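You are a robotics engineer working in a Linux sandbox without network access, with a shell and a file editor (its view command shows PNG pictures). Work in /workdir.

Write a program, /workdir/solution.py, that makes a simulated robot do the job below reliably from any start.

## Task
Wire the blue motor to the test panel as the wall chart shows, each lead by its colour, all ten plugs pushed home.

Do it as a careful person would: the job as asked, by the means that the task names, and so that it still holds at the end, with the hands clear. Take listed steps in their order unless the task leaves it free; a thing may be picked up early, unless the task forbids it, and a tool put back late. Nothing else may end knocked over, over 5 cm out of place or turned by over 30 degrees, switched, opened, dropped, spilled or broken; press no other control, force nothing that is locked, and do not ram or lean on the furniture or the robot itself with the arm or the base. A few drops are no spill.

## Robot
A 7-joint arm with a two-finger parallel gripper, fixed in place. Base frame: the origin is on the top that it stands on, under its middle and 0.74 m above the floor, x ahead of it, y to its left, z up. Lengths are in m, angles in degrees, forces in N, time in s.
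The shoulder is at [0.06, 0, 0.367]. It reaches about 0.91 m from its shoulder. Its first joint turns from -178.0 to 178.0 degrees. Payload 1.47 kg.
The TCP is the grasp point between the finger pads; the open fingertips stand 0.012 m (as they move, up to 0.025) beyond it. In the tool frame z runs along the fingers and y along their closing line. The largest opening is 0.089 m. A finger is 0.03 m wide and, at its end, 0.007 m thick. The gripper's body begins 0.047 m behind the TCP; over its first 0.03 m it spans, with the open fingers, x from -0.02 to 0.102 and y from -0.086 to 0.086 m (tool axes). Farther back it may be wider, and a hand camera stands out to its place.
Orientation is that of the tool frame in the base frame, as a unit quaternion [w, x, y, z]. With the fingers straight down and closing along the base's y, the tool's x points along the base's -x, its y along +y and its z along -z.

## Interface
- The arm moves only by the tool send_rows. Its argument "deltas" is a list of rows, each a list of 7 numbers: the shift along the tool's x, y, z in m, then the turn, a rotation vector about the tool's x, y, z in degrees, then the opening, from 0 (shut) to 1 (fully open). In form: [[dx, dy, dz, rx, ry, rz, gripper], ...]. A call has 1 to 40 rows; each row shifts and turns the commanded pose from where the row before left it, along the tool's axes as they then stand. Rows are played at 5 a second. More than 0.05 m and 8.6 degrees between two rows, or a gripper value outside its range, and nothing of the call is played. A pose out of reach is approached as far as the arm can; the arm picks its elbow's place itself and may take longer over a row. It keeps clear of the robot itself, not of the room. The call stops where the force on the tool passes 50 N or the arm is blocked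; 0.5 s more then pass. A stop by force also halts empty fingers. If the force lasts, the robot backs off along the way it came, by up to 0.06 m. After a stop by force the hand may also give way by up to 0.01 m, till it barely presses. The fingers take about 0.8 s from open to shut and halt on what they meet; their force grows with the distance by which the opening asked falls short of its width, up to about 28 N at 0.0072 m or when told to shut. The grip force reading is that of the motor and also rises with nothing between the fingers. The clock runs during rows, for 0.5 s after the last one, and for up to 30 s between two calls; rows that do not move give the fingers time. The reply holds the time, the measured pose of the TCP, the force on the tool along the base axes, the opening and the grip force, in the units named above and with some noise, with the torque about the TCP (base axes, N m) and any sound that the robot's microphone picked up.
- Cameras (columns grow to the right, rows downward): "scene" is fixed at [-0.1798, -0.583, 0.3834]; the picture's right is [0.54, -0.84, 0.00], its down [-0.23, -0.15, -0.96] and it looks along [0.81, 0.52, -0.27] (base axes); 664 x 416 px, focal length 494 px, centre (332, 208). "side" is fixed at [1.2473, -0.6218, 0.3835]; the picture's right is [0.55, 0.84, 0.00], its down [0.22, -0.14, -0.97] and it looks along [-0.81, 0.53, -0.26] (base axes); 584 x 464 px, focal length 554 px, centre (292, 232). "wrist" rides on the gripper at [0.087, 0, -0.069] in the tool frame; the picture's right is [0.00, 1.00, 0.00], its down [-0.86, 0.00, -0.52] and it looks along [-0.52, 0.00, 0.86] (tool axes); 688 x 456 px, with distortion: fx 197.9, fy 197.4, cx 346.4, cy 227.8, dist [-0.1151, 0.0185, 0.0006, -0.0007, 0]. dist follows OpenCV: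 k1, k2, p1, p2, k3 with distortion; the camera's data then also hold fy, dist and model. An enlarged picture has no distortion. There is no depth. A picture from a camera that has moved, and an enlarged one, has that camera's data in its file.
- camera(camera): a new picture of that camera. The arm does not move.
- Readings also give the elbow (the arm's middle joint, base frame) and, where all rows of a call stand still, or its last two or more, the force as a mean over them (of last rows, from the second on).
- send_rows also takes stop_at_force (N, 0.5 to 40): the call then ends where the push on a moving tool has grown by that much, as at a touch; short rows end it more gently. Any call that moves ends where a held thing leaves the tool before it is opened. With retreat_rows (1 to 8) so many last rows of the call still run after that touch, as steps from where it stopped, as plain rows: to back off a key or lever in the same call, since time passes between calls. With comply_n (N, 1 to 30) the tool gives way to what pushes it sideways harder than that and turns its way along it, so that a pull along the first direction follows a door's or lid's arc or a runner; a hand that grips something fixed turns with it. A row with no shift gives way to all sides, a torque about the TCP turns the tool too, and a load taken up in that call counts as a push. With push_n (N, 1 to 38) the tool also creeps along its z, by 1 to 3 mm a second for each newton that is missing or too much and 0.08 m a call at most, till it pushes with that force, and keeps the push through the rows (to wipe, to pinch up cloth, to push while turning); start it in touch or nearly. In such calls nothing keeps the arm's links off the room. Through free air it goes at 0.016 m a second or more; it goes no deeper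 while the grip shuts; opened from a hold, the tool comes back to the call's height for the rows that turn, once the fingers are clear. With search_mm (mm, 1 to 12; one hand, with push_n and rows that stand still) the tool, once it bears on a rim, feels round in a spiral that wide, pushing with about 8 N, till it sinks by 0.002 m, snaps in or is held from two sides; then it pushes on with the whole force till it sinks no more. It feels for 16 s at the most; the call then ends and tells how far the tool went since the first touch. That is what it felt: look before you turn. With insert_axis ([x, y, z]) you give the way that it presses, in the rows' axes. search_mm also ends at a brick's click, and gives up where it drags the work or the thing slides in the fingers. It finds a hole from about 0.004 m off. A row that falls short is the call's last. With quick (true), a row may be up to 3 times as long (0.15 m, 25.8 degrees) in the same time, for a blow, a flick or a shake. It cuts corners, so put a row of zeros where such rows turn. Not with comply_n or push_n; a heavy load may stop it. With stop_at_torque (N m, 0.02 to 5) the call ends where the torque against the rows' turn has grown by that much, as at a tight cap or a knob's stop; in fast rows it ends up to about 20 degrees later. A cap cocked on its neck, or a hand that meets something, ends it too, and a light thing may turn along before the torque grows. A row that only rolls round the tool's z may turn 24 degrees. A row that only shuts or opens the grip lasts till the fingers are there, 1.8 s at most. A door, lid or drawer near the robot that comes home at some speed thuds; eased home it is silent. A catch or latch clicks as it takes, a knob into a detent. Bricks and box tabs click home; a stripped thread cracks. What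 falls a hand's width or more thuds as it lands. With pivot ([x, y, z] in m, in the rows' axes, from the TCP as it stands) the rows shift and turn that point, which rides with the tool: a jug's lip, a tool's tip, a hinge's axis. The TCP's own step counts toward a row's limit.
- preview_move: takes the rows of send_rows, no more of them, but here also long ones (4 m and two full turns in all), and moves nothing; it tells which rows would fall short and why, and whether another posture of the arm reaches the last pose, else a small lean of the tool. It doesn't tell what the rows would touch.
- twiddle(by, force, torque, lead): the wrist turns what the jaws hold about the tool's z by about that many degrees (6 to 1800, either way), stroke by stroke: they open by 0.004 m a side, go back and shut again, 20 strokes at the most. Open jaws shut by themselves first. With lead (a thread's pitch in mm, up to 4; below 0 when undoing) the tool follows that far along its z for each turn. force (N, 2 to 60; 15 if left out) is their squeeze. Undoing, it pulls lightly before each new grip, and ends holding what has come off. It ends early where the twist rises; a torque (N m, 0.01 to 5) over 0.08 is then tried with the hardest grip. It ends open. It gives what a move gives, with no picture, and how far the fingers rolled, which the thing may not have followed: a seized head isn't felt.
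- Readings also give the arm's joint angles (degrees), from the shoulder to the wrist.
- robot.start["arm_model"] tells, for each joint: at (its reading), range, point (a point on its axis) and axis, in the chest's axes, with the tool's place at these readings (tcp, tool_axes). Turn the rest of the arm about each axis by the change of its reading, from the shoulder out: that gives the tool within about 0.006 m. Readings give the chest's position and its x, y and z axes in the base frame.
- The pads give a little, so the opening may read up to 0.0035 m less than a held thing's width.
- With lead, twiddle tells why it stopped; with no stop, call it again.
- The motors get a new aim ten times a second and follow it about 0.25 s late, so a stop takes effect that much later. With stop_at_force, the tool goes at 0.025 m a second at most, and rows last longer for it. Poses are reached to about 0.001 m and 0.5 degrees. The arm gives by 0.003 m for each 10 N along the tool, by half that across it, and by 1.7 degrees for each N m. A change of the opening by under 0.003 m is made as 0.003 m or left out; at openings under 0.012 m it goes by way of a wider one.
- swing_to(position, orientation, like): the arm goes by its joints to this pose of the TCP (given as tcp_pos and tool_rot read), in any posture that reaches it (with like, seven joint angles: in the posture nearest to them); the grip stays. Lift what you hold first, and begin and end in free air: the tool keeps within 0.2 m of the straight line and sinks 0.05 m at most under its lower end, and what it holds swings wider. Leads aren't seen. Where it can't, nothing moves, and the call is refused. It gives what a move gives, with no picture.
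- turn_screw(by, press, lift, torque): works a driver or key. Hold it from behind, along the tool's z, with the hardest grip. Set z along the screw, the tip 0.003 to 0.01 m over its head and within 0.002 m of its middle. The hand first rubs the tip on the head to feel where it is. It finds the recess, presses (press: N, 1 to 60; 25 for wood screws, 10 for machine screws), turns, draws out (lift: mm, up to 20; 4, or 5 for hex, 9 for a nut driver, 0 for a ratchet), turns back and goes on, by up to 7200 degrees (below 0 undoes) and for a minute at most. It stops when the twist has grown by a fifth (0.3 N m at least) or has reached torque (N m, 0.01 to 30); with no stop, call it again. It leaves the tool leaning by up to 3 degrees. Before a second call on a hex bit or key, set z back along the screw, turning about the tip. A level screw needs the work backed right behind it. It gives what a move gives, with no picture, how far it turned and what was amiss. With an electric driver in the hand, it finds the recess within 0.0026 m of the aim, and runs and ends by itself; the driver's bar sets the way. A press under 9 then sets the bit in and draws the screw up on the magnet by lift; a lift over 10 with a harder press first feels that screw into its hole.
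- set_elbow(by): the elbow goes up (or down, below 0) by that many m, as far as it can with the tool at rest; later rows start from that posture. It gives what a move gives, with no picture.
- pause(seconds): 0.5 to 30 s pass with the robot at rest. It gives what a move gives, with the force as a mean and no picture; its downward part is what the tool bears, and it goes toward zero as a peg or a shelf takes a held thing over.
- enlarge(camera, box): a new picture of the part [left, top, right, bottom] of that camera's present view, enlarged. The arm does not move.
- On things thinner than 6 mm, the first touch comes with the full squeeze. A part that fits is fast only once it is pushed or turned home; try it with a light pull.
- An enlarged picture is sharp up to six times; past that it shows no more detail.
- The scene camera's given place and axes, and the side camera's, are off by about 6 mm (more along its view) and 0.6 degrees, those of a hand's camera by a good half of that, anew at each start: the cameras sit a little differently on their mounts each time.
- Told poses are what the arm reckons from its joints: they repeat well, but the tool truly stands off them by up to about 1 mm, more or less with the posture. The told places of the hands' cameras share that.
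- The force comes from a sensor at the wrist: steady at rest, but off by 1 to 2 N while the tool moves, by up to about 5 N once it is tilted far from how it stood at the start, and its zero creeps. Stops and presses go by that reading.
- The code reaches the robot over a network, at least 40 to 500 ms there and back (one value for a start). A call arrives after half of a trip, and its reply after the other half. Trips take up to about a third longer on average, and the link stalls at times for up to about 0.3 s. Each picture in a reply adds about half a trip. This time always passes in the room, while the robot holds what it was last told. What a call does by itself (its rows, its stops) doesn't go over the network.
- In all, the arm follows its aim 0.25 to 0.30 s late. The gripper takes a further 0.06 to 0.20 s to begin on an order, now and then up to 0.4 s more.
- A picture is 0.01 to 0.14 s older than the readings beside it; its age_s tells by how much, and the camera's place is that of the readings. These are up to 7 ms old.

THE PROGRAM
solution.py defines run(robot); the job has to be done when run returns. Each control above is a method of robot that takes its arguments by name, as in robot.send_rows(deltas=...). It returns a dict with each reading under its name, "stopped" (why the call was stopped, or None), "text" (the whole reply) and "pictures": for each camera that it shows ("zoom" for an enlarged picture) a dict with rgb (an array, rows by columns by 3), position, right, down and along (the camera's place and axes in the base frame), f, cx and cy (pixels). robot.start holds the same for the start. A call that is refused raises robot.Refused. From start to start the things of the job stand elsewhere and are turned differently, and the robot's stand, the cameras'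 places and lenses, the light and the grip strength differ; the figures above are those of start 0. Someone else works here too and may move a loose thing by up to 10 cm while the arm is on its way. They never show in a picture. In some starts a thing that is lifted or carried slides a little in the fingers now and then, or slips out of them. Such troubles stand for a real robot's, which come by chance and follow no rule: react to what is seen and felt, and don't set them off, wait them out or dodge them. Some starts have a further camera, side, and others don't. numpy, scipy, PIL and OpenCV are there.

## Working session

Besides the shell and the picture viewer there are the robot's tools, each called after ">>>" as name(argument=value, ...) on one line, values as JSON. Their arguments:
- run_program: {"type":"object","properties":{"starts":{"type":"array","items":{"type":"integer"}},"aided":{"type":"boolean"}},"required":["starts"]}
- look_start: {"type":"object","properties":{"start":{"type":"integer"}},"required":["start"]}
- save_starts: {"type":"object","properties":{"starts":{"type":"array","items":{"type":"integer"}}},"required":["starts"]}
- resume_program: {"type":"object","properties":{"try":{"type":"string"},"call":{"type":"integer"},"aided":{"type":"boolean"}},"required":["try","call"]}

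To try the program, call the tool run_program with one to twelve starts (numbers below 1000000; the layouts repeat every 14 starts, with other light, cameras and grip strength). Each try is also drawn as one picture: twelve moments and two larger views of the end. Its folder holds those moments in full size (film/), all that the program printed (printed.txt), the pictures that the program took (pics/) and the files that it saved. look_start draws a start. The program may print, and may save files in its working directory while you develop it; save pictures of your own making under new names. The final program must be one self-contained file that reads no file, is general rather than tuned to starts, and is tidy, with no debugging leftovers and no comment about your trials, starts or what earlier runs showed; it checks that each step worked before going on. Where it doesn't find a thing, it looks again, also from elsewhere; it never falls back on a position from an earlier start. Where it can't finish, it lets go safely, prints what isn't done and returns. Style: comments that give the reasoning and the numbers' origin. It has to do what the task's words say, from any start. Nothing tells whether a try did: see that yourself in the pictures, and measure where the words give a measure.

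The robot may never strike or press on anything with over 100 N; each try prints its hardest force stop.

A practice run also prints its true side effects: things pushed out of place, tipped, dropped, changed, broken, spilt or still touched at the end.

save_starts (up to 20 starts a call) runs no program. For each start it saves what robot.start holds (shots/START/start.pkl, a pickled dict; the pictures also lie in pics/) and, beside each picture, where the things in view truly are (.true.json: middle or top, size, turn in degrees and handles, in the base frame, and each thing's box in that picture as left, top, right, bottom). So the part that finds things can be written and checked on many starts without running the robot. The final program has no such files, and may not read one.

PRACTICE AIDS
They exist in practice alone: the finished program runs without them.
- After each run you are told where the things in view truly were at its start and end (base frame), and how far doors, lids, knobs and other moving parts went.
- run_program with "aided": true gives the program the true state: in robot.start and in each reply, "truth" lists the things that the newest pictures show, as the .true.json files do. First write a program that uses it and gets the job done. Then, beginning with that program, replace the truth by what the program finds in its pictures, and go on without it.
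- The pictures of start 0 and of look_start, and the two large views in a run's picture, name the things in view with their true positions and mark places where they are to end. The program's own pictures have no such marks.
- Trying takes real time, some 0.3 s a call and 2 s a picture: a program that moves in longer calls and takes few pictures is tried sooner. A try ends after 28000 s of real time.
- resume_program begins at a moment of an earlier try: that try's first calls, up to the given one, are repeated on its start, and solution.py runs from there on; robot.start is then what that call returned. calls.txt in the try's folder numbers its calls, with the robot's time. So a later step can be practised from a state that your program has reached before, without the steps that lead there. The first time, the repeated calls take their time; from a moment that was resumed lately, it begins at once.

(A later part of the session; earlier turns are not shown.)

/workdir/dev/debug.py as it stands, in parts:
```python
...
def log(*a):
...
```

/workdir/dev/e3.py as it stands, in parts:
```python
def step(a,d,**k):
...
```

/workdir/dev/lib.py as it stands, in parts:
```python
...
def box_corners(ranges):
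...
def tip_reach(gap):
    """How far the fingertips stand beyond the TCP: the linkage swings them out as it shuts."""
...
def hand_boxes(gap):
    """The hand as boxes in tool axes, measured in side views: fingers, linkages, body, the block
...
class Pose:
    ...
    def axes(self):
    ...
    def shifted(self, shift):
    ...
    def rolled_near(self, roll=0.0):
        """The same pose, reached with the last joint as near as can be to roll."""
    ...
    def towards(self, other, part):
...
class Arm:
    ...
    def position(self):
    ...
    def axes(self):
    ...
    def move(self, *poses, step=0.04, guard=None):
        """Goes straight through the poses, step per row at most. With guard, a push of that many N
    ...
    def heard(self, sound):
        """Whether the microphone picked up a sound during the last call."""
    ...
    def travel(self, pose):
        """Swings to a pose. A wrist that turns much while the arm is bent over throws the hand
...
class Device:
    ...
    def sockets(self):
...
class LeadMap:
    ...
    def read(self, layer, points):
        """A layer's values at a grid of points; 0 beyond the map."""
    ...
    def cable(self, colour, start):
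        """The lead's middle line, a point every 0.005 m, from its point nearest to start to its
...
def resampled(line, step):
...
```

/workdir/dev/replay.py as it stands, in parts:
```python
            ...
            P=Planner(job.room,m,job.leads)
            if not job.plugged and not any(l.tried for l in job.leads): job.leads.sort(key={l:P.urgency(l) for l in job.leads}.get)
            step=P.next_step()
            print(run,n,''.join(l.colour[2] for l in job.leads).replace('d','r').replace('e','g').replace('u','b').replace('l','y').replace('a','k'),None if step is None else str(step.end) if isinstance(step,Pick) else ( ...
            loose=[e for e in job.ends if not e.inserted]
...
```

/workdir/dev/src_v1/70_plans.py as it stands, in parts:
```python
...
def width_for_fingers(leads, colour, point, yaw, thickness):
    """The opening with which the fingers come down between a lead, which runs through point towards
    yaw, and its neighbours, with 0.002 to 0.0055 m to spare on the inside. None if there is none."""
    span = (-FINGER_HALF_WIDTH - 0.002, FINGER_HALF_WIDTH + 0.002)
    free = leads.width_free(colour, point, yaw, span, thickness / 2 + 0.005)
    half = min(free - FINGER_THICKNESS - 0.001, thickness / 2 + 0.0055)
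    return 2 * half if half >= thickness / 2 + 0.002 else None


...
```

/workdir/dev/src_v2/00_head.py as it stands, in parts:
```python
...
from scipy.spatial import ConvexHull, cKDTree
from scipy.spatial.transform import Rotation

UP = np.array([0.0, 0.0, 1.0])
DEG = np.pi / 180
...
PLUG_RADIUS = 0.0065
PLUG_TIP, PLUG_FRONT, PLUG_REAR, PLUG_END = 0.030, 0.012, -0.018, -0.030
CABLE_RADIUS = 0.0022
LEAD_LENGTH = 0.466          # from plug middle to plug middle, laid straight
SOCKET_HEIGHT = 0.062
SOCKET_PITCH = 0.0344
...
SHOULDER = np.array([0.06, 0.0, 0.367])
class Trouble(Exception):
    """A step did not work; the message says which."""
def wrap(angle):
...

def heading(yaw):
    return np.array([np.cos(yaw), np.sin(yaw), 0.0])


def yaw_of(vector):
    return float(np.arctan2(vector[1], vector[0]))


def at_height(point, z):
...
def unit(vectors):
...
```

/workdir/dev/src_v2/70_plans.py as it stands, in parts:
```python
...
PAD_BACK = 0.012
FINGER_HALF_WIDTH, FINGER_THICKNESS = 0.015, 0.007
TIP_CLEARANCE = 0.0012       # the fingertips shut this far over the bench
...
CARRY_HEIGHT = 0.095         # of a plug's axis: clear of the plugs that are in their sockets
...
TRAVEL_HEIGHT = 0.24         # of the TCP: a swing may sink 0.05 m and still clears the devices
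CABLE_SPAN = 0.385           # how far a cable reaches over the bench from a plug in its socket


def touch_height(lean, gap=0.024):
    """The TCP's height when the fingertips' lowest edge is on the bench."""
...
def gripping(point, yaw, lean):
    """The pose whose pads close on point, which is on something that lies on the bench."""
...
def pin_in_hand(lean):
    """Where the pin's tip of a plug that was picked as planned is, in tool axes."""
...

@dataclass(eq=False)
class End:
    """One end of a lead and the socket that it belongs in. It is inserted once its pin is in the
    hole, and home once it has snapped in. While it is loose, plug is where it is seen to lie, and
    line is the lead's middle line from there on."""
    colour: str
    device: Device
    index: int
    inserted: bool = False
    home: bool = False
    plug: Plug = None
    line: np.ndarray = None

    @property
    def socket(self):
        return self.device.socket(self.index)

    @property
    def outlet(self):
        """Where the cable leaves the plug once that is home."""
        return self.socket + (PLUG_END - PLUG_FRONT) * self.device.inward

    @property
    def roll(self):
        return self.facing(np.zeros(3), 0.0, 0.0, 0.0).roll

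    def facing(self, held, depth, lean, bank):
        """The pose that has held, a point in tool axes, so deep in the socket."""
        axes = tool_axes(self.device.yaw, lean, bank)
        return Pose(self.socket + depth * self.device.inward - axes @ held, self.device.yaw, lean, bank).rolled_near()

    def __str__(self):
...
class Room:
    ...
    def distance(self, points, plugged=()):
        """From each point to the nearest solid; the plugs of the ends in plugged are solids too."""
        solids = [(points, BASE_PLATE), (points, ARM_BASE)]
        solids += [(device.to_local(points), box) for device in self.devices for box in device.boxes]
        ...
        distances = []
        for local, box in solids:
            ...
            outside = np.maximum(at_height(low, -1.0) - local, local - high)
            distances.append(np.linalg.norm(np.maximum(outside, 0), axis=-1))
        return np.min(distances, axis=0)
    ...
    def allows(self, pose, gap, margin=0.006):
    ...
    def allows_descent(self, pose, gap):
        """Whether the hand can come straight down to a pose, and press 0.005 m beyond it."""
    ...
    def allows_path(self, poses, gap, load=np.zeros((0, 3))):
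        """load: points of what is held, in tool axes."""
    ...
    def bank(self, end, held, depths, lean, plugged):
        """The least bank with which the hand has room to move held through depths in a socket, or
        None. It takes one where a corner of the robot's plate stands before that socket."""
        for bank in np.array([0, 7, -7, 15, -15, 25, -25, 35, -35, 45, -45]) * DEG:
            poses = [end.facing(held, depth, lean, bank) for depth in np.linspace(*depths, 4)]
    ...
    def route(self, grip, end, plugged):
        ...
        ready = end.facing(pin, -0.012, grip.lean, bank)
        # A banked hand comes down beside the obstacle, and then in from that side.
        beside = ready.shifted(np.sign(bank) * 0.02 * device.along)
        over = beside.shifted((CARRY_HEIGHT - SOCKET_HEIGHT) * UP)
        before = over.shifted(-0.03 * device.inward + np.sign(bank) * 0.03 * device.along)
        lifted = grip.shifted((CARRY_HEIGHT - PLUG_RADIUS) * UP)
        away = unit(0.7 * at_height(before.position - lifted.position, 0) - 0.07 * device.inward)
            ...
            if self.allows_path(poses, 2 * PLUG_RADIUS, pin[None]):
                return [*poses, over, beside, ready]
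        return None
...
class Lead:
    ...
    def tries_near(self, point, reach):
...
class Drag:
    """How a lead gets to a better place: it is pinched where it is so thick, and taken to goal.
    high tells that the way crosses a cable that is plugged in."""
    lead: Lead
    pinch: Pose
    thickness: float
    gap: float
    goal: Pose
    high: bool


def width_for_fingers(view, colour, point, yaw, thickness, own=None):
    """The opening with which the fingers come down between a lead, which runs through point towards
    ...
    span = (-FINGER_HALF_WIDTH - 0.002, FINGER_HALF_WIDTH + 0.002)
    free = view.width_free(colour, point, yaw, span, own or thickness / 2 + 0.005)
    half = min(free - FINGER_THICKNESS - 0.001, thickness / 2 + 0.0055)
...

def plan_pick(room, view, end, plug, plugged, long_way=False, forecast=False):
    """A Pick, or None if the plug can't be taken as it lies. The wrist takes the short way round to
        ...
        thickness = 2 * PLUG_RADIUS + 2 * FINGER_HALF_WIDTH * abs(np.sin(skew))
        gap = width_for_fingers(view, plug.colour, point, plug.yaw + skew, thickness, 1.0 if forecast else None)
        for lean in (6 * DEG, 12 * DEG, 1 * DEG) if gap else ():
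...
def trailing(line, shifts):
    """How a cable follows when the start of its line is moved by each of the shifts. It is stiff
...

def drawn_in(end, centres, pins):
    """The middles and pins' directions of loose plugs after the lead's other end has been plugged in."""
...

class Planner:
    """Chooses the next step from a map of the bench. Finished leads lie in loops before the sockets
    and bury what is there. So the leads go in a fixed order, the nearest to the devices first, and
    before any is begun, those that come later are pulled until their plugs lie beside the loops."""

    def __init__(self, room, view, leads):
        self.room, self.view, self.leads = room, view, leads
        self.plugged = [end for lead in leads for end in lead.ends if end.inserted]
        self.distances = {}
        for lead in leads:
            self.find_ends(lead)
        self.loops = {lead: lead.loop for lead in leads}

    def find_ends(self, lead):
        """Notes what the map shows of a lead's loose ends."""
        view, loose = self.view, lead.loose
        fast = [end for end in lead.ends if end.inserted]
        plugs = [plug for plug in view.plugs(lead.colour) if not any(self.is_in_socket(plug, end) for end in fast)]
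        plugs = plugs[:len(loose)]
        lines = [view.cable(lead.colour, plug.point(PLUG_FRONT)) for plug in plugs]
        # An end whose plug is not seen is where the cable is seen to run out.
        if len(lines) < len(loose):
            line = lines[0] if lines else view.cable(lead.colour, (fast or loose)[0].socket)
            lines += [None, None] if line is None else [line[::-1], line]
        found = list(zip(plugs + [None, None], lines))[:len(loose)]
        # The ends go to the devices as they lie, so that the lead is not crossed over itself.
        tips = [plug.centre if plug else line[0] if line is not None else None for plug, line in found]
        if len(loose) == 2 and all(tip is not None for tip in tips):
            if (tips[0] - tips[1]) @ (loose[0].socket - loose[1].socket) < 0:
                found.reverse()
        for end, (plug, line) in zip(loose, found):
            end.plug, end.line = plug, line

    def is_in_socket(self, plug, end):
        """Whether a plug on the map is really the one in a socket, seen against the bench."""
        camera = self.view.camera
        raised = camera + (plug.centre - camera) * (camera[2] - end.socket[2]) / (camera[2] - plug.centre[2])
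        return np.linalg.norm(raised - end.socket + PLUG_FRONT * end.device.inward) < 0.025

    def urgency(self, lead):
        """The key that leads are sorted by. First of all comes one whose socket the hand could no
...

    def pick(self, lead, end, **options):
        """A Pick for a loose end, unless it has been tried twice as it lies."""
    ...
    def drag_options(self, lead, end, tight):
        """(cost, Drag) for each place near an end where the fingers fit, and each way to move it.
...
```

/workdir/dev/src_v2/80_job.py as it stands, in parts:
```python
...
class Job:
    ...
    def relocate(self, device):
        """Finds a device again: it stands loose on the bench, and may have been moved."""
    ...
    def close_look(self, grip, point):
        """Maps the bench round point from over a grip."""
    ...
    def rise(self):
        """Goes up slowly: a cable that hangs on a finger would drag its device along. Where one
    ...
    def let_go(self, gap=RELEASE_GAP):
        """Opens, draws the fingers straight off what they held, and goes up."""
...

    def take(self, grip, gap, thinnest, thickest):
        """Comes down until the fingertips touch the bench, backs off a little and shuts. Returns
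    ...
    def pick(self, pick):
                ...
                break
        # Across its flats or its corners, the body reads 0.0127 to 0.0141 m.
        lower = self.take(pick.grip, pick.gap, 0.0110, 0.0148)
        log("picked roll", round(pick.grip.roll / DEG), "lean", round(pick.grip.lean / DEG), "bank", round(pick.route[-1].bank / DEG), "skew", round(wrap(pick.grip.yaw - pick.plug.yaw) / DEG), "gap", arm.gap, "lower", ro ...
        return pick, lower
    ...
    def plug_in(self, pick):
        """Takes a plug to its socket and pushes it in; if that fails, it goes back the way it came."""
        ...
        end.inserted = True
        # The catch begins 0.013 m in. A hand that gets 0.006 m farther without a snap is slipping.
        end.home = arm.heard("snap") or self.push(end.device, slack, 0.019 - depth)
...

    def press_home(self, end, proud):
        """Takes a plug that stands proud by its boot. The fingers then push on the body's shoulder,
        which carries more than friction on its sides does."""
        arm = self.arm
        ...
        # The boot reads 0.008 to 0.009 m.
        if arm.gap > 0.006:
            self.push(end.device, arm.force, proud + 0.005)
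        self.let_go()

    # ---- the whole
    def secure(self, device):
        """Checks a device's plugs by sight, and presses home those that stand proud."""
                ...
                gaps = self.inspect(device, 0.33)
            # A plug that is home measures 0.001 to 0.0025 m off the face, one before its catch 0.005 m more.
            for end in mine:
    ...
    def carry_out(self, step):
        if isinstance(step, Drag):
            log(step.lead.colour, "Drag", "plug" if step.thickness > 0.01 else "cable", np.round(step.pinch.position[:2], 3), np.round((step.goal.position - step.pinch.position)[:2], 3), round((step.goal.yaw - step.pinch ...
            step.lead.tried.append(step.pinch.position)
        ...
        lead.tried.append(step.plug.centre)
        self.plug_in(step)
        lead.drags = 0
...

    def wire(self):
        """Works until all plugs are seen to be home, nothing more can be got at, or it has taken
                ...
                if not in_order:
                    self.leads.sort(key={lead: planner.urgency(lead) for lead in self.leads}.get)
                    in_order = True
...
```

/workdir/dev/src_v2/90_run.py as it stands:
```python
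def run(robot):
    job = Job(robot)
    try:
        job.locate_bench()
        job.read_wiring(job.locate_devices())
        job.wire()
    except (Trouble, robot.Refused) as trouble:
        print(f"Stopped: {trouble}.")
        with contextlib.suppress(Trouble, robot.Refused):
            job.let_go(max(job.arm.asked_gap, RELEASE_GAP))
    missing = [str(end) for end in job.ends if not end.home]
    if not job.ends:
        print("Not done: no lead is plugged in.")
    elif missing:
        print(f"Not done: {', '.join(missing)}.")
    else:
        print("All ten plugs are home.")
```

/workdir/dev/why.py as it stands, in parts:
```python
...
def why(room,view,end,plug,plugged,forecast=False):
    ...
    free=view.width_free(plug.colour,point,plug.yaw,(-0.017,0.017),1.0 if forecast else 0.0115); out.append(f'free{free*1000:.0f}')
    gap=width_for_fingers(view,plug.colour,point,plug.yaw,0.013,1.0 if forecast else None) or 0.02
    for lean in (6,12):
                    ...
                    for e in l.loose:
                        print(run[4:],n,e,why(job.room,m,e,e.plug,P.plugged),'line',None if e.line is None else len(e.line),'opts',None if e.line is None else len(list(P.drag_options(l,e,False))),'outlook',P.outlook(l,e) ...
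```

View /workdir/v/a.png

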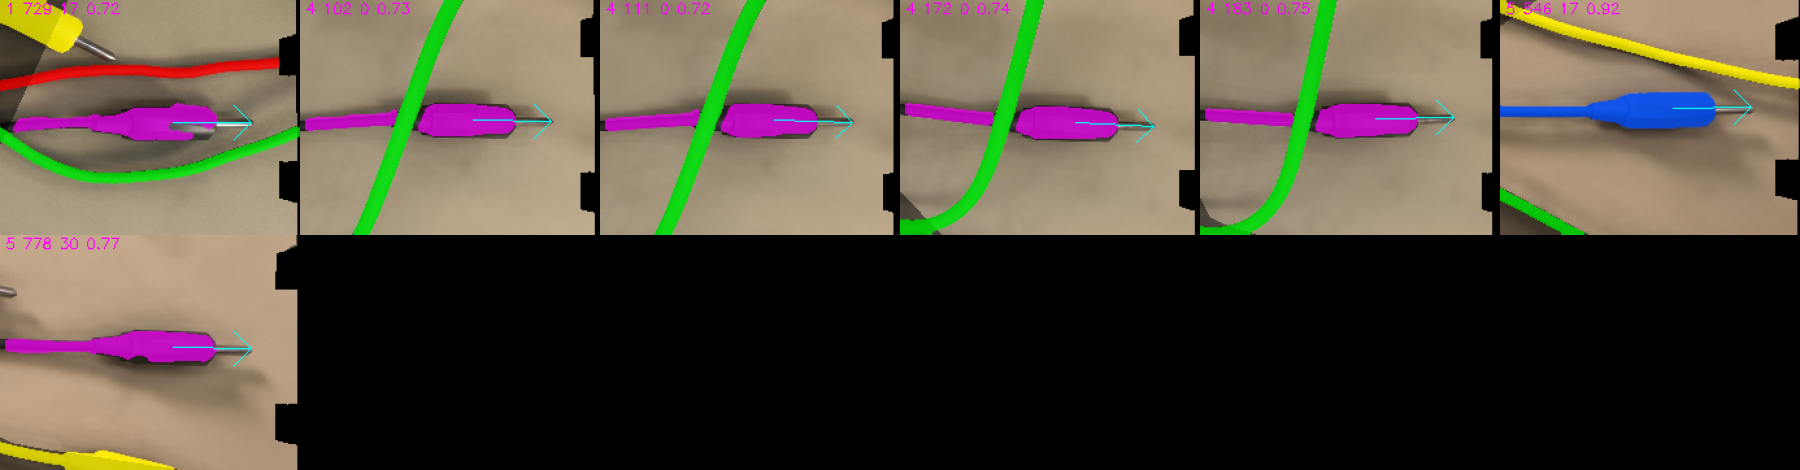

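```bash
cd /workdir && python - <<'E'
def sub(p,a,b):
    s=open(p).read(); assert a in s,(p,a[:60]); open(p,'w').write(s.replace(a,b))
def between(p,a,b,new):
    s=open(p).read(); i=s.index(a); j=s.index(b,i) if b else len(s); open(p,'w').write(s[:i]+new+s[j:])
P='src/70_plans.py'
sub('src/00_head.py',"from scipy.spatial.transform import Rotation\n","from scipy.spatial.transform import Rotation\nfrom scipy.special import expit\n")
sub('src/00_head.py',"LEAD_LENGTH = 0.466          # from plug middle to plug middle, laid straight\n","")
sub('src/00_head.py','''def heading(yaw):
    return np.array([np.cos(yaw), np.sin(yaw), 0.0])


def yaw_of(vector):
    return float(np.arctan2(vector[1], vector[0]))
''','''def heading(yaw):
    return np.stack([np.cos(yaw), np.sin(yaw), np.zeros_like(yaw)], axis=-1)


def yaw_of(vector):
    return np.arctan2(vector[..., 1], vector[..., 0])
''')
sub(P,"CABLE_SPAN = 0.385           # how far a cable reaches over the bench from a plug in its socket\n",
"""CABLE_SPAN = 0.385           # how far a cable reaches over the bench from a plug in its socket
REACHING_LEAN = 20 * DEG     # puts the fingertips ahead of the rest of the hand
""")
sub(P,'''        """From each point to the nearest solid; the plugs of the ends in plugged are solids too."""''','''        """From each point to the nearest solid, below 0 inside it. The plugs of the ends in plugged
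        are solids too."""''')
sub(P,"distances.append(np.linalg.norm(np.maximum(outside, 0), axis=-1))","distances.append(np.linalg.norm(np.maximum(outside, 0), axis=-1) + np.minimum(outside.max(axis=-1), 0))")
sub(P,'''None. It takes one where a corner of the robot's plate stands before that socket."""
        for bank in np.array([0, 7, -7, 15, -15, 25, -25, 35, -35, 45, -45]) * DEG:''','''None. It takes one where the other device stands close beside that socket."""
        for bank in np.array([0, 7, -7, 14, -14]) * DEG:''')
sub(P,'''        # A banked hand comes down beside the obstacle, and then in from that side.
        beside = ready.shifted(np.sign(bank) * 0.02 * device.along)
        over = beside.shifted((CARRY_HEIGHT - SOCKET_HEIGHT) * UP)
        before = over.shifted(-0.03 * device.inward + np.sign(bank) * 0.03 * device.along)
''','''        over = ready.shifted((CARRY_HEIGHT - SOCKET_HEIGHT) * UP)
        before = over.shifted(-0.03 * device.inward + np.sign(bank) * 0.02 * device.along)
''')
sub(P,"return [*poses, over, beside, ready]","return [*poses, over, ready]")
sub(P,'''    """How a lead gets to a better place: it is pinched where it is so thick, and taken to goal.
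    high tells that the way crosses a cable that is plugged in."""
    lead: Lead
    pinch: Pose
    thickness: float
    gap: float
    goal: Pose
    high: bool
''','''    """How a lead gets to a better place: the fingers come down at start, gap apart, pinch it where
    it is so thick, lift it and take it to goal. With no gap they rake it there from behind."""
    lead: Lead
    start: Pose
    thickness: float
    gap: float
    lift: float = 0.0
    goal: Pose = None
''')
between(P,'def drawn_in','class Planner','''@dataclass
class Forecast:
    """Where a loose plug will lie in a number of cases: its middle, its pin's direction, and how far
    that may be off."""
    centres: np.ndarray
    pins: np.ndarray
    doubts: np.ndarray

    @classmethod
    def as_seen(cls, end):
        """An end whose plug is not seen is where its cable is seen to run out."""
        if end.plug is not None:
            return cls(end.plug.centre[None], heading(end.plug.yaw)[None], np.array([0.002]))
        return cls(end.line[2:3], unit(end.line[:1] - end.line[5]), np.array([0.02]))

    def trailed(self, line, shifts):
        """After the start of line, which ends at this plug, has been moved by each of the shifts."""
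        before, after = trailing(line, 0 * shifts[:1]), trailing(line, shifts)
        moves = after[:, -1] - before[:, -1]
        turns = unit(after[:, -1] - after[:, -2]) - unit(before[:, -1] - before[:, -2])
        return Forecast(self.centres + moves, unit(self.pins + turns), self.doubts + 0.15 * np.linalg.norm(moves, axis=1))

    def drawn_in(self, end):
        """After the lead's other end has been plugged in."""
        pull = (end.outlet - self.centres - PLUG_END * self.pins) * [1, 1, 0]
        excess = np.maximum(np.linalg.norm(pull, axis=1, keepdims=True) - CABLE_SPAN, 0)
        return Forecast(self.centres + unit(pull) * excess, unit(self.pins - unit(pull) * excess / 0.04),
                        self.doubts + 0.1 * excess[:, 0])


''')
between(P,'class Planner',None,'''class Planner:
    """Chooses the next step from a map of the bench. Finished leads lie in loops before the sockets
    and bury what is there. So the leads go in a fixed order, the nearest to the devices first, and
    before any is begun, those that come later are pulled until their plugs lie beside the loops.
    Costs are the numbers of drags to be expected."""
    SHIFTS = np.array([length * heading(yaw) for length in (0.03, 0.05, 0.08, 0.11, 0.15) for yaw in np.arange(24) * 15 * DEG])

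    def __init__(self, room, view, leads):
        self.room, self.view, self.leads = room, view, leads
        self.plugged = [end for lead in leads for end in lead.ends if end.inserted]
        self.distances = {}
        for lead in leads:
            if lead.loose:
                self.find_ends(lead)
        self.loops = {lead: lead.loop for lead in leads}

    def find_ends(self, lead):
        """Notes what the map shows of a lead's loose ends."""
        view, loose = self.view, lead.loose
        fast = [end for end in lead.ends if end.inserted]
        plugs = [plug for plug in view.plugs(lead.colour) if not any(self.is_in_socket(plug, end) for end in fast)]
        plugs = plugs[:len(loose)]
        line = view.cable(lead.colour, plugs[0].point(PLUG_FRONT) if plugs else (fast or loose)[0].socket)
        if line is None:
            for end in loose:
                end.plug = end.line = None
            return
        # Where it is hidden, the cable is taken to run straight on to its plug.
        for plug in plugs:
            if np.linalg.norm(line[0] - plug.centre) > 0.04:
                line = resampled([plug.point(PLUG_FRONT), plug.point(PLUG_END), *line], 0.005)
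            line = line[::-1]
        lines = [line, line[::-1]] if len(plugs) == 2 else [line[::-1], line]
        found = list(zip(plugs + [None, None], lines))[:len(loose)]
        # The ends go to the devices as they lie, so that the lead is not crossed over itself.
        if (lines[0][0] - lines[1][0]) @ (loose[0].socket - loose[-1].socket) < 0:
            found.reverse()
        for end, (plug, line) in zip(loose, found):
            end.plug, end.line = plug, line

    def is_in_socket(self, plug, end):
        """Whether a plug on the map is really the one in a socket, seen against the bench."""
        camera = self.view.camera
        raised = camera + (plug.centre - camera) * (camera[2] - end.socket[2]) / (camera[2] - plug.centre[2])
        return np.linalg.norm(raised - end.socket + PLUG_FRONT * end.device.inward) < 0.025

    def remoteness(self, lead):
        """How far from the wall a lead lies, give or take a constant."""
        line = lead.ends[0].line
        return np.inf if line is None else -float(np.mean(line @ self.view.directions[1]))

    def distance_from(self, leads, points):
        """From points to the nearest of the leads."""
        leads = tuple(leads)
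        if leads not in self.distances:
            taken = np.zeros_like(self.view.seen)
            taken[0, 0] = True
            for lead in leads:
                taken |= self.view.masks[lead.colour]
            self.distances[leads] = (ndimage.distance_transform_edt(~taken) * self.view.step).astype(np.float32)
        return self.view.read(self.distances[leads], points)

    def others(self, lead):
        return [other for other in self.leads if other is not lead]

    def beside_loops(self, lead, plugs):
        """How far plugs of a lead lie outside the ground that the leads before it cover; below 0 inside."""
        earlier = self.leads[:self.leads.index(lead)] + [other for other in self.leads if not other.loose]
        if not earlier:
            return np.ones(len(plugs.centres))
        points = [[*self.loops[other], *(end.socket for end in other.ends)] for other in earlier]
        edges = ConvexHull(np.concatenate(points)[:, :2]).equations
        return np.min([((plugs.centres + ahead * plugs.pins)[:, :2] @ edges[:, :2].T + edges[:, 2]).max(axis=1)
                       for ahead in (-PAD_BACK - FINGER_HALF_WIDTH, PLUG_FRONT)], axis=0)

    def hindrance(self, lead, end, plugs):
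        """The cost of plugs that lie as forecast. One among other leads, or turned beyond the wrist's
        travel, is easily put right; one that the hand can't get to has to be drawn by its cable."""
        def risk(margin):
            return expit(-margin / plugs.doubts)

        centres, pins = plugs.centres, plugs.pins
        grip = gripping(np.array([-PAD_BACK, 0, PLUG_RADIUS]), 0.0, 6 * DEG)
        lower_corners = np.concatenate([box_corners(box)[1::2] for box in hand_boxes(0.024)])
        ahead, aside, up = (grip.position + lower_corners @ grip.axes.T).T[..., None, None]
        hand = centres * [1, 1, 0] + ahead * pins + aside * np.cross(UP, pins) + up * UP
        radius = np.linalg.norm((centres - SHOULDER)[:, :2], axis=1)
        roll = np.abs(end.roll + wrap(yaw_of(centres - SHOULDER) - yaw_of(pins) + np.pi - end.roll))
        # The arm picks from 0.18 to 0.68 m off its shoulder, and out to 0.75 m with the pin outwards.
        access = np.min([self.room.distance(hand).min(axis=0) - 0.008, radius - 0.18,
                         np.interp(roll, [0, np.pi], [0.68, 0.75]) - radius], axis=0)
        elbow_room = self.distance_from(self.others(lead), centres + np.array([-0.027, -0.012, 0.003])[:, None, None] * pins)
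        return (2.5 * risk(access) + np.maximum(-access, 0) / 0.04
                + 5 * risk(self.view.read(self.view.inside, centres) - 0.018)
                + 1.5 * risk(self.beside_loops(lead, plugs) - 0.012)
                + risk(elbow_room.min(axis=0) - 0.019) + risk(0.08 * (188 * DEG - roll)))

    def outlook(self, lead, plugs):
        """The cost of a lead whose loose ends lie as plugs has them, with the better one first."""
        if len(plugs) == 1:
            return self.hindrance(lead, *plugs, *plugs.values())
        return np.min([self.hindrance(lead, first, plugs[first]) + self.hindrance(lead, second, plugs[second].drawn_in(first))
                       for first, second in itertools.permutations(plugs)], axis=0)

    def picks(self, lead, long_way=False):
        """(cost, Pick) for each plug that can be taken, unless it has been tried twice as it lies."""
        for end in lead.loose:
            if end.plug is not None and lead.tries_near(end.plug.centre, 0.008) < 2:
                pick, second = plan_pick(self.room, self.view, end, end.plug, self.plugged, long_way), lead.other(end)
                if pick is not None:
                    yield 0.0 if second.inserted else self.hindrance(lead, second, Forecast.as_seen(second).drawn_in(end))[0], pick

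    def holds(self, lead, end):
        """(cost, distance behind the plug's middle, Drag without its goal) for each way to get hold
        of a lead near one of its ends."""
        view, line, plug, other = self.view, end.line, end.plug, lead.other(end)
        for back in (-0.012, 0.002, 0.012, 0.022) if plug is not None else ():
            point = plug.point(-back)
            gap = width_for_fingers(view, lead.colour, point, plug.yaw, 2 * PLUG_RADIUS)
            # A plug is tall enough to be pinched by fingers that stand on the cables beside it,
            # but not if they stand on another plug, or on a cable that lies over this one.
            axis = point + np.linspace(-0.018, 0.018, 13)[:, None] * heading(plug.yaw)
            tips = axis + np.array([-0.016, -0.012, 0.012, 0.016])[:, None, None] * heading(plug.yaw + np.pi / 2)
            blocked = self.distance_from(self.others(lead), axis).min() < 0.001 or view.read(view.thick, tips).max() > 0.5
            cost = 0.0 if gap else 2.0 if blocked else 0.3
            yield cost + 10 * abs(back - 0.004), back, Drag(lead, gripping(point, plug.yaw, 0.0), 2 * PLUG_RADIUS, gap or 0.020)
        for i in range(12, min(len(line) - 6, 50), 2):
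            point, yaw, back = line[i], yaw_of(line[i - 3] - line[i + 3]), 0.005 * i - PLUG_FRONT
            # Over its first 0.15 m a cable that comes from a socket is in the air.
            if self.distance_from([lead], point) > 0.001 or other.inserted and np.linalg.norm(point - other.outlet) < 0.15:
                continue
            # A bent cable takes 0.007 m between the pads.
            gap = width_for_fingers(view, lead.colour, point, yaw, 0.007)
            yield (0.2 if gap else 3.0) + 2 * back, back, Drag(lead, gripping(point, yaw, 0.0), 0.007, gap or 0.011)
            # Along a face there is no room for the hand's width: it reaches in behind the cable instead.
            if self.room.distance(point) < 0.075:
                across = min(yaw + np.pi / 2, yaw - np.pi / 2, key=lambda side: self.room.distance(point + 0.03 * heading(side)))
                behind = point + (FINGER_HALF_WIDTH + 0.008) * heading(across)
                yield 0.6 + 2 * back, back, Drag(lead, gripping(behind, across, REACHING_LEAN), 0.007, 0.0)

    def drags(self, lead, end, back, hold):
        """The costs of the ways to move a lead by a hold, and their shifts, turns and lifts."""
        line, other, shifts = end.line, lead.other(end), self.SHIFTS
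        index = int(np.clip(round((back + PLUG_FRONT) / 0.005), 0, len(line) - 6))
        point, seen = at_height(hold.start.position if hold.gap else line[index], PLUG_RADIUS), Forecast.as_seen(end)
        in_hand = hold.gap and back < 0.06
        turns = np.repeat([0.0, -0.35, 0.35] if in_hand else [0.0], len(shifts))
        shifts = np.resize(shifts, (len(turns), 3))
        lengths = np.linalg.norm(shifts, axis=1)
        # A cable that is pushed along itself buckles to either side.
        pushed = np.maximum(shifts @ unit(line[min(index + 20, len(line) - 1)] - line[index]), 0)
        costs = 1 + 2 * lengths + 10 * pushed + 0.3 * np.abs(turns) + 0.7 * lead.tries_near(point, 0.02)
        usable = self.view.read(self.view.inside, point + shifts) > 0.025
        if in_hand:
            # The hand turns the plug the way the cable will trail, so that it does not spring back.
            rest = trailing(line[index:], shifts)
            trail = wrap(yaw_of(rest[:, 0] - rest[:, min(2, rest.shape[1] - 1)]) - hold.start.yaw)
            turns = turns + np.clip(trail, -0.6, 0.6) * (pushed < 0.03)
            pins = heading(hold.start.yaw + turns)
            plugs = {end: Forecast(point + shifts + back * pins, pins, seen.doubts + 0.002 + 0.1 * abs(back))}
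        else:
            # Far from the plug a short move only bends the cable.
            plugs = {end: seen.trailed(line[index::-1], shifts)}
            plugs[end].doubts += 0.05 * back
            usable &= (lengths > 0.04) & (shifts @ unit(line[index - 3] - line[index + 3]) < 0.3 * lengths)
        if other.inserted:
            span = max(CABLE_SPAN - PLUG_END - back - 0.01, np.linalg.norm(point - other.outlet) - 0.005)
            usable &= np.linalg.norm(point + shifts - other.outlet, axis=1) < span
        else:
            plugs[other] = Forecast.as_seen(other).trailed(line[index:], shifts)
        usable &= np.any([np.linalg.norm(plugs[each].centres - Forecast.as_seen(each).centres, axis=1) > 0.02
                          for each in plugs], axis=0)
        way = point + np.linspace(0.2, 1, 9)[:, None, None] * shifts
        from_fast = self.distance_from((each for each in self.others(lead) if len(each.loose) < 2), way)
        crossing = from_fast.min(axis=0) < 0.02
        usable &= from_fast[-1] > 0.02
        if not hold.gap:
            usable &= ~crossing & (shifts @ heading(hold.start.yaw) < -0.8 * lengths)
            costs += 0.5 * (self.distance_from(self.others(lead), way).min(axis=0) < 0.005)
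        # The lead is lifted over the plugs that lie about, or over the cables that come from the sockets.
        lifts = np.where(crossing, 0.075, 0.016) * bool(hold.gap)
        return list(zip((costs + crossing + self.outlook(lead, plugs))[usable], shifts[usable], turns[usable], lifts[usable]))

    def best_drag(self, lead):
        """(cost, Drag) for the one that leaves a lead's loose ends best placed; (inf, None) if there is none."""
        options = []
        for end in lead.loose if lead.loose[0].line is not None else ():
            for hold_cost, back, hold in self.holds(lead, end):
                starts = [replace(hold.start, yaw=hold.start.yaw + flip).rolled_near() for flip in (0.0, np.pi)[:1 + bool(hold.gap)]]
                starts = [start for start in starts if self.room.allows_descent(start, hold.gap)]
                for cost, *move in self.drags(lead, end, back, hold) if starts else ():
                    options += [(hold_cost + cost + 0.02 * abs(start.roll), hold, start, *move) for start in starts]
        for cost, hold, start, shift, turned, lift in sorted(options, key=lambda option: option[0]):
            goal = replace(start, position=start.position + shift, yaw=start.yaw + turned)
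            if self.room.allows_descent(goal, hold.gap) and self.room.allows_path([start, goal], hold.gap):
                return cost, replace(hold, start=start, lift=lift, goal=goal)
        return np.inf, None

    def step_for(self, lead):
        """A Pick, unless a Drag beforehand saves more than it costs. The more drags a lead has had,
        the less is expected of another."""
        picks = list(self.picks(lead)) or list(self.picks(lead, long_way=True) if lead.drags >= 6 else ())
        cost, pick = min(picks, key=lambda entry: entry[0], default=(np.inf, None))
        if cost < 1:
            return pick
        drag_cost, drag = self.best_drag(lead)
        return pick if cost <= drag_cost + 0.5 * lead.drags else drag

    def next_step(self):
        """A Pick or a Drag, or None if no loose end can be got at."""
        # A lead that is begun is finished first, unless it has defied eight drags.
        waiting = sorted((lead for lead in self.leads if lead.loose), key=lambda lead: (lead.drags // 8, len(lead.loose)))
        for lead in waiting[1:] if all(len(lead.loose) == 2 for lead in waiting) else ():
            if lead.drags < 2 and lead.ends[0].line is not None:
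                plugs = {end: Forecast.as_seen(end) for end in lead.ends}
                if any(self.beside_loops(lead, plug) < 0.012 for plug in plugs.values()):
                    cost, drag = self.best_drag(lead)
                    if cost < self.outlook(lead, plugs)[0] + 0.5:
                        return drag
        return next(filter(None, map(self.step_for, waiting)), None)

''')
sub(P,"def plan_pick(room, view, end, plug, plugged, long_way=False, forecast=False):","def plan_pick(room, view, end, plug, plugged, long_way=False):")
sub(P,"plug.yaw + skew, thickness, 1.0 if forecast else None)","plug.yaw + skew, thickness)")
sub(P,"def width_for_fingers(view, colour, point, yaw, thickness, own=None):","def width_for_fingers(view, colour, point, yaw, thickness):")
sub(P,"span, own or thickness / 2 + 0.005)","span, thickness / 2 + 0.005)")

J='src/80_job.py'
between(J,'    def take(self','    def pick(self','''    def touch_down(self, grip, gap, leeway=0.002):
        """Comes down until the fingertips touch the bench, or something up to leeway over it, and
        backs off a little. Returns how much more than planned it backed off."""
        arm = self.arm
        if abs(arm.asked_gap - gap) > 0.001:
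            arm.grip(gap)
        level = touch_height(grip.lean, gap)
        if not arm.move(grip.shifted(0.025 * UP)):
            raise Trouble("the hand was stopped over the bench")
        # The arm reckons its height to 0.001 m, so the first move ends short of the bench but not of a cable.
        if arm.move(grip.at_height(level + 0.002), guard=4):
            arm.move(grip.at_height(level - 0.002))
        touched = arm.position[2]
        if touched > level + leeway:
            raise Trouble("the fingers came down on something")
        arm.move(grip.at_height(touched + TIP_CLEARANCE + 0.0003))
        return arm.position[2] - touched - TIP_CLEARANCE

    def shut_on(self, thinnest, thickest):
        self.arm.grip(0.0)
        if not thinnest < self.arm.gap < thickest:
            raise Trouble(f"the fingers shut at {self.arm.gap:.4f} m")

    def rake(self, drag):
        """Draws a cable away from a face with the backs of the shut fingers."""
        arm = self.arm
        arm.grip(0.0)
        arm.travel(drag.start.at_height(TRAVEL_HEIGHT))
        self.touch_down(drag.start, 0.0)
        arm.move(drag.goal.at_height(arm.pose.position[2]), guard=5)
        arm.move(arm.pose.shifted(0.004 * heading(arm.pose.yaw) + 0.002 * UP))
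        self.rise()

    def drag(self, drag):
        """Pinches a lead, moves it and lays it down again."""
        arm, colour = self.arm, drag.lead.colour
        arm.grip(drag.gap)
        arm.travel(drag.start.at_height(TRAVEL_HEIGHT))
        point = at_height(drag.start.position, PLUG_RADIUS)
        view = self.close_look(drag.start, point)
        # The camera looks along the lead, so its place to the side is true whatever its height.
        offsets = (view.points[view.masks[colour]] - point) @ view.directions.T
        aside = offsets[(np.abs(offsets[:, 0]) < FINGER_HALF_WIDTH) & (np.abs(offsets[:, 1]) < 0.016), 1]
        if len(aside) * view.step ** 2 < 0.015 * 2 * CABLE_RADIUS:
            raise Trouble(f"the {colour} lead is not where it was")
        shift = np.median(aside) * view.directions[1]
        pinch = drag.start.shifted(shift)
        gap = width_for_fingers(view, colour, point + shift, pinch.yaw, drag.thickness) or min(drag.gap, 1.55 * drag.thickness)
        if not self.room.allows(pinch, gap, 0.002):
            raise Trouble(f"there is no room to pinch the {colour} lead")
        self.touch_down(pinch, gap, 0.006 if drag.thickness > 0.01 else 0.002)
        # The pads give, so one cable reads 0.003 m and two read over 0.006 m.
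        self.shut_on(0.0008, 1.5 * drag.thickness - 0.0043)
        lifted = arm.pose.shifted(drag.lift * UP)
        if not arm.move(lifted, drag.goal.at_height(lifted.position[2]), guard=5):
            log("snagged", arm.position, arm.force)
            gone = np.linalg.norm((arm.pose.position - lifted.position)[:2])
            arm.move(lifted.towards(arm.pose, 1 - 0.045 / max(gone, 0.045)).at_height(arm.pose.position[2]), guard=8)
        arm.move(arm.pose.at_height(lifted.position[2] - drag.lift + 0.001), guard=4)
        self.let_go(drag.thickness + 0.009)

''')
sub(J,'''        # Across its flats or its corners, the body reads 0.0127 to 0.0141 m.
        lower = self.take(pick.grip, pick.gap, 0.0110, 0.0148)
''','''        lower = self.touch_down(pick.grip, pick.gap)
        # Across its flats or its corners, the body reads 0.0127 to 0.0141 m.
        self.shut_on(0.0110, 0.0148)
''')
between(J,"        # The catch begins 0.013 m in.","    def press_home",'''        # The pin is 0.018 m long. A hand that gets 0.003 m farther without a snap is slipping.
        end.home = self.push(end.device, slack, 0.021 - depth)
        self.let_go()

    def push(self, device, slack, room):
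        """Pushes towards a face, harder by 2 to 6 N a step, until the hand has gone room or the force
        is more than the 35 N that plugs take at most. A plug snaps 0.001 m short of the face, so two
        more steps follow that. Returns whether it snapped or stood the whole force."""
        arm, start = self.arm, self.arm.position
        steps_since_snap = int(arm.heard("snap"))
        trace = []
        for _ in range(30):
            free = arm.move(arm.pose.shifted(0.0025 * device.inward), step=0.00125)
            force, gone = (slack - arm.force) @ device.inward, (arm.position - start) @ device.inward
            steps_since_snap += bool(steps_since_snap or arm.heard("snap"))
            trace.append(f"{gone * 1000:.1f}:{force:.0f}" + "*" * arm.heard("snap"))
            if not free or force > (30 if steps_since_snap else 37) or gone > room or steps_since_snap > 2:
                break
        log("push", steps_since_snap, " ".join(trace))
        # It lets go with a few N still on, which does not draw the plug back.
        arm.move(arm.pose.shifted(min((arm.position - arm.pose.position) @ device.inward + 0.002, 0) * device.inward))
        return steps_since_snap > 0 or force > 37

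''')
sub(J,'''        which carries more than friction on its sides does."""''','''        which carries more than friction on its sides does. Returns what push does."""''')
sub(J,'''        if arm.gap > 0.006:
            self.push(end.device, arm.force, proud + 0.005)
        self.let_go()
''','''        pressed = arm.gap > 0.006 and self.push(end.device, arm.force, proud + 0.006)
        self.let_go()
        return pressed

    def make_room(self, device):
        """Where a corner of the robot's plate stands before a socket, turns the device away from it
        by nudging the other end of its face. Each nudge turns it by 5 to 8 degrees."""
        arm, ends = self.arm, sorted((end for end in self.ends if end.device is device), key=lambda end: end.index)
        for _ in range(3):
            blocked = [end.index for end in ends
                       if self.room.bank(end, pin_in_hand(6 * DEG), (-0.016, PLUG_TIP - PLUG_FRONT), 6 * DEG, ends[:end.index] + ends[end.index + 1:]) is None]
            if not blocked:
                return
            far = ends[-1] if np.mean(blocked) < 2 else ends[0]
            start = far.facing(np.array([-FINGER_HALF_WIDTH, 0, tip_reach(0)]), -0.01, REACHING_LEAN, 0.0).shifted(-0.014 * UP)
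            if not self.room.allows_descent(start, 0.0):
                return
            log("nudge", device.name, blocked)
            arm.grip(0.0)
            arm.travel(start.at_height(TRAVEL_HEIGHT))
            if arm.move(start.shifted(0.06 * UP)) and arm.move(start, guard=5):
                arm.move(start.shifted(0.035 * device.inward), step=0.003, guard=40)
                log("nudged", arm.position, arm.force)
                arm.move(start.shifted(-0.01 * device.inward), step=0.01)
            self.rise()
            self.relocate(device)
''')
between(J,"            # A plug that is home measures","    def wire",'''            # A plug that is home measures up to 0.0035 m off the face, one before its catch 0.005 m more.
            for end in mine:
                end.inserted, end.home = end in gaps, end.home and gaps.get(end, 1) < 0.005
            proud = [end for end in gaps if not end.home]
            if not proud or not presses_left:
                return
            for end in proud:
                end.home = self.press_home(end, gaps[end])

    def carry_out(self, step):
        if isinstance(step, Drag):
            log(step.lead.colour, "Drag", "RAKE" if not step.gap else "plug" if step.thickness > 0.01 else "cable", np.round(step.start.position[:2], 3), np.round((step.goal.position - step.start.position)[:2], 3), round((step.goal.yaw - step.start.yaw) / DEG), "HIGH" if step.lift > 0.05 else "")
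            step.lead.tried.append(step.start.position)
            step.lead.drags += 1
            (self.drag if step.gap else self.rake)(step)
            return
        log(step.end, "Pick")
        lead = next(lead for lead in self.leads if step.end in lead.ends)
        lead.tried.append(step.plug.centre)
        snapped = self.plug_in(step)
        lead.drags = 0
        if not step.end.home:
            self.secure(step.end.device)

'''.replace("snapped = self.plug_in","self.plug_in"))
sub(J,"self.leads.sort(key={lead: planner.urgency(lead) for lead in self.leads}.get)","self.leads.sort(key=planner.remoteness)")
sub('src/90_run.py',"        job.wire()\n","        for device in job.devices:\n            job.make_room(device)\n        job.wire()\n")
sub('dev/replay.py',"job.leads.sort(key={l:P.urgency(l) for l in job.leads}.get)","job.leads.sort(key=P.remoteness)")
sub('dev/replay.py',"('drag',step.lead.colour,step.thickness,bool(step.high))","('drag',step.lead.colour,step.thickness,round(step.gap,3),float(step.lift),round((step.goal.yaw-step.start.yaw)/DEG))")
sub('dev/replay.py',"step.pinch.position","step.start.position")
sub('dev/why.py',"width_for_fingers(view,plug.colour,point,plug.yaw,0.013,1.0 if forecast else None)","width_for_fingers(view,plug.colour,point,plug.yaw,0.013)")
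sub('dev/why.py',""",'opts',None if e.line is None else len(list(P.drag_options(l,e,False))),'outlook',P.outlook(l,e))""",""",'hind',e.line is not None and P.hindrance(l,e,Forecast.as_seen(e)).round(2))
                    if l.loose: print('    picks',[round(float(c),2) for c,_ in P.picks(l)],'drag',round(float(P.best_drag(l)[0]),2))""")
E
dev/build.sh dev/debug.py; python dev/replay.py 3 620 011_start0:27 014_start1:19,256,287,504,698 011_start2:19 014_start3:19,149 014_start4:20 014_start5:22,318 013_start6:99 013_start7:99 013_start8:99 014_start9:19 014_start10:21 013_start11:99
```

```text
011_start0 27 gbykr ('drag', 'yellow', 0.013, 0.023, 0.016, -13) 2.1
014_start1 19 gbykr the green plug at the panel 1.8
014_start1 256 gbykr the blue plug at the motor 0.9
014_start1 287 gbykr ('drag', 'blue', 0.007, 0.018, 0.016, 0) 1.2
014_start1 504 gbykr ('drag', 'yellow', 0.013, 0.018, 0.016, 49) 1.2
014_start1 698 gbykr ('drag', 'black', 0.013, 0.02, 0.016, 34) 1.1
011_start2 19 bygkr ('drag', 'green', 0.007, 0.0, 0.0, 0) 1.9Traceback (most recent call last):
  File "/workdir/dev/replay.py", line 20, in <module>
    P=Planner(job.room,m,job.leads)
  File "/workdir/dev/lib.py", line 1319, in __init__
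    self.find_ends(lead)
    ~~~~~~~~~~~~~~^^^^^^
  File "/workdir/dev/lib.py", line 1336, in find_ends
    line = resampled([plug.point(PLUG_FRONT), plug.point(PLUG_END), *line], 0.005)
  File "/workdir/dev/lib.py", line 1028, in resampled
    return np.column_stack([np.interp(np.arange(0, lengths[-1] + 1e-9, step), lengths, column) for column in line.T])
                                                                                                             ^^^^^^
AttributeError: 'list' object has no attribute 'T'
```

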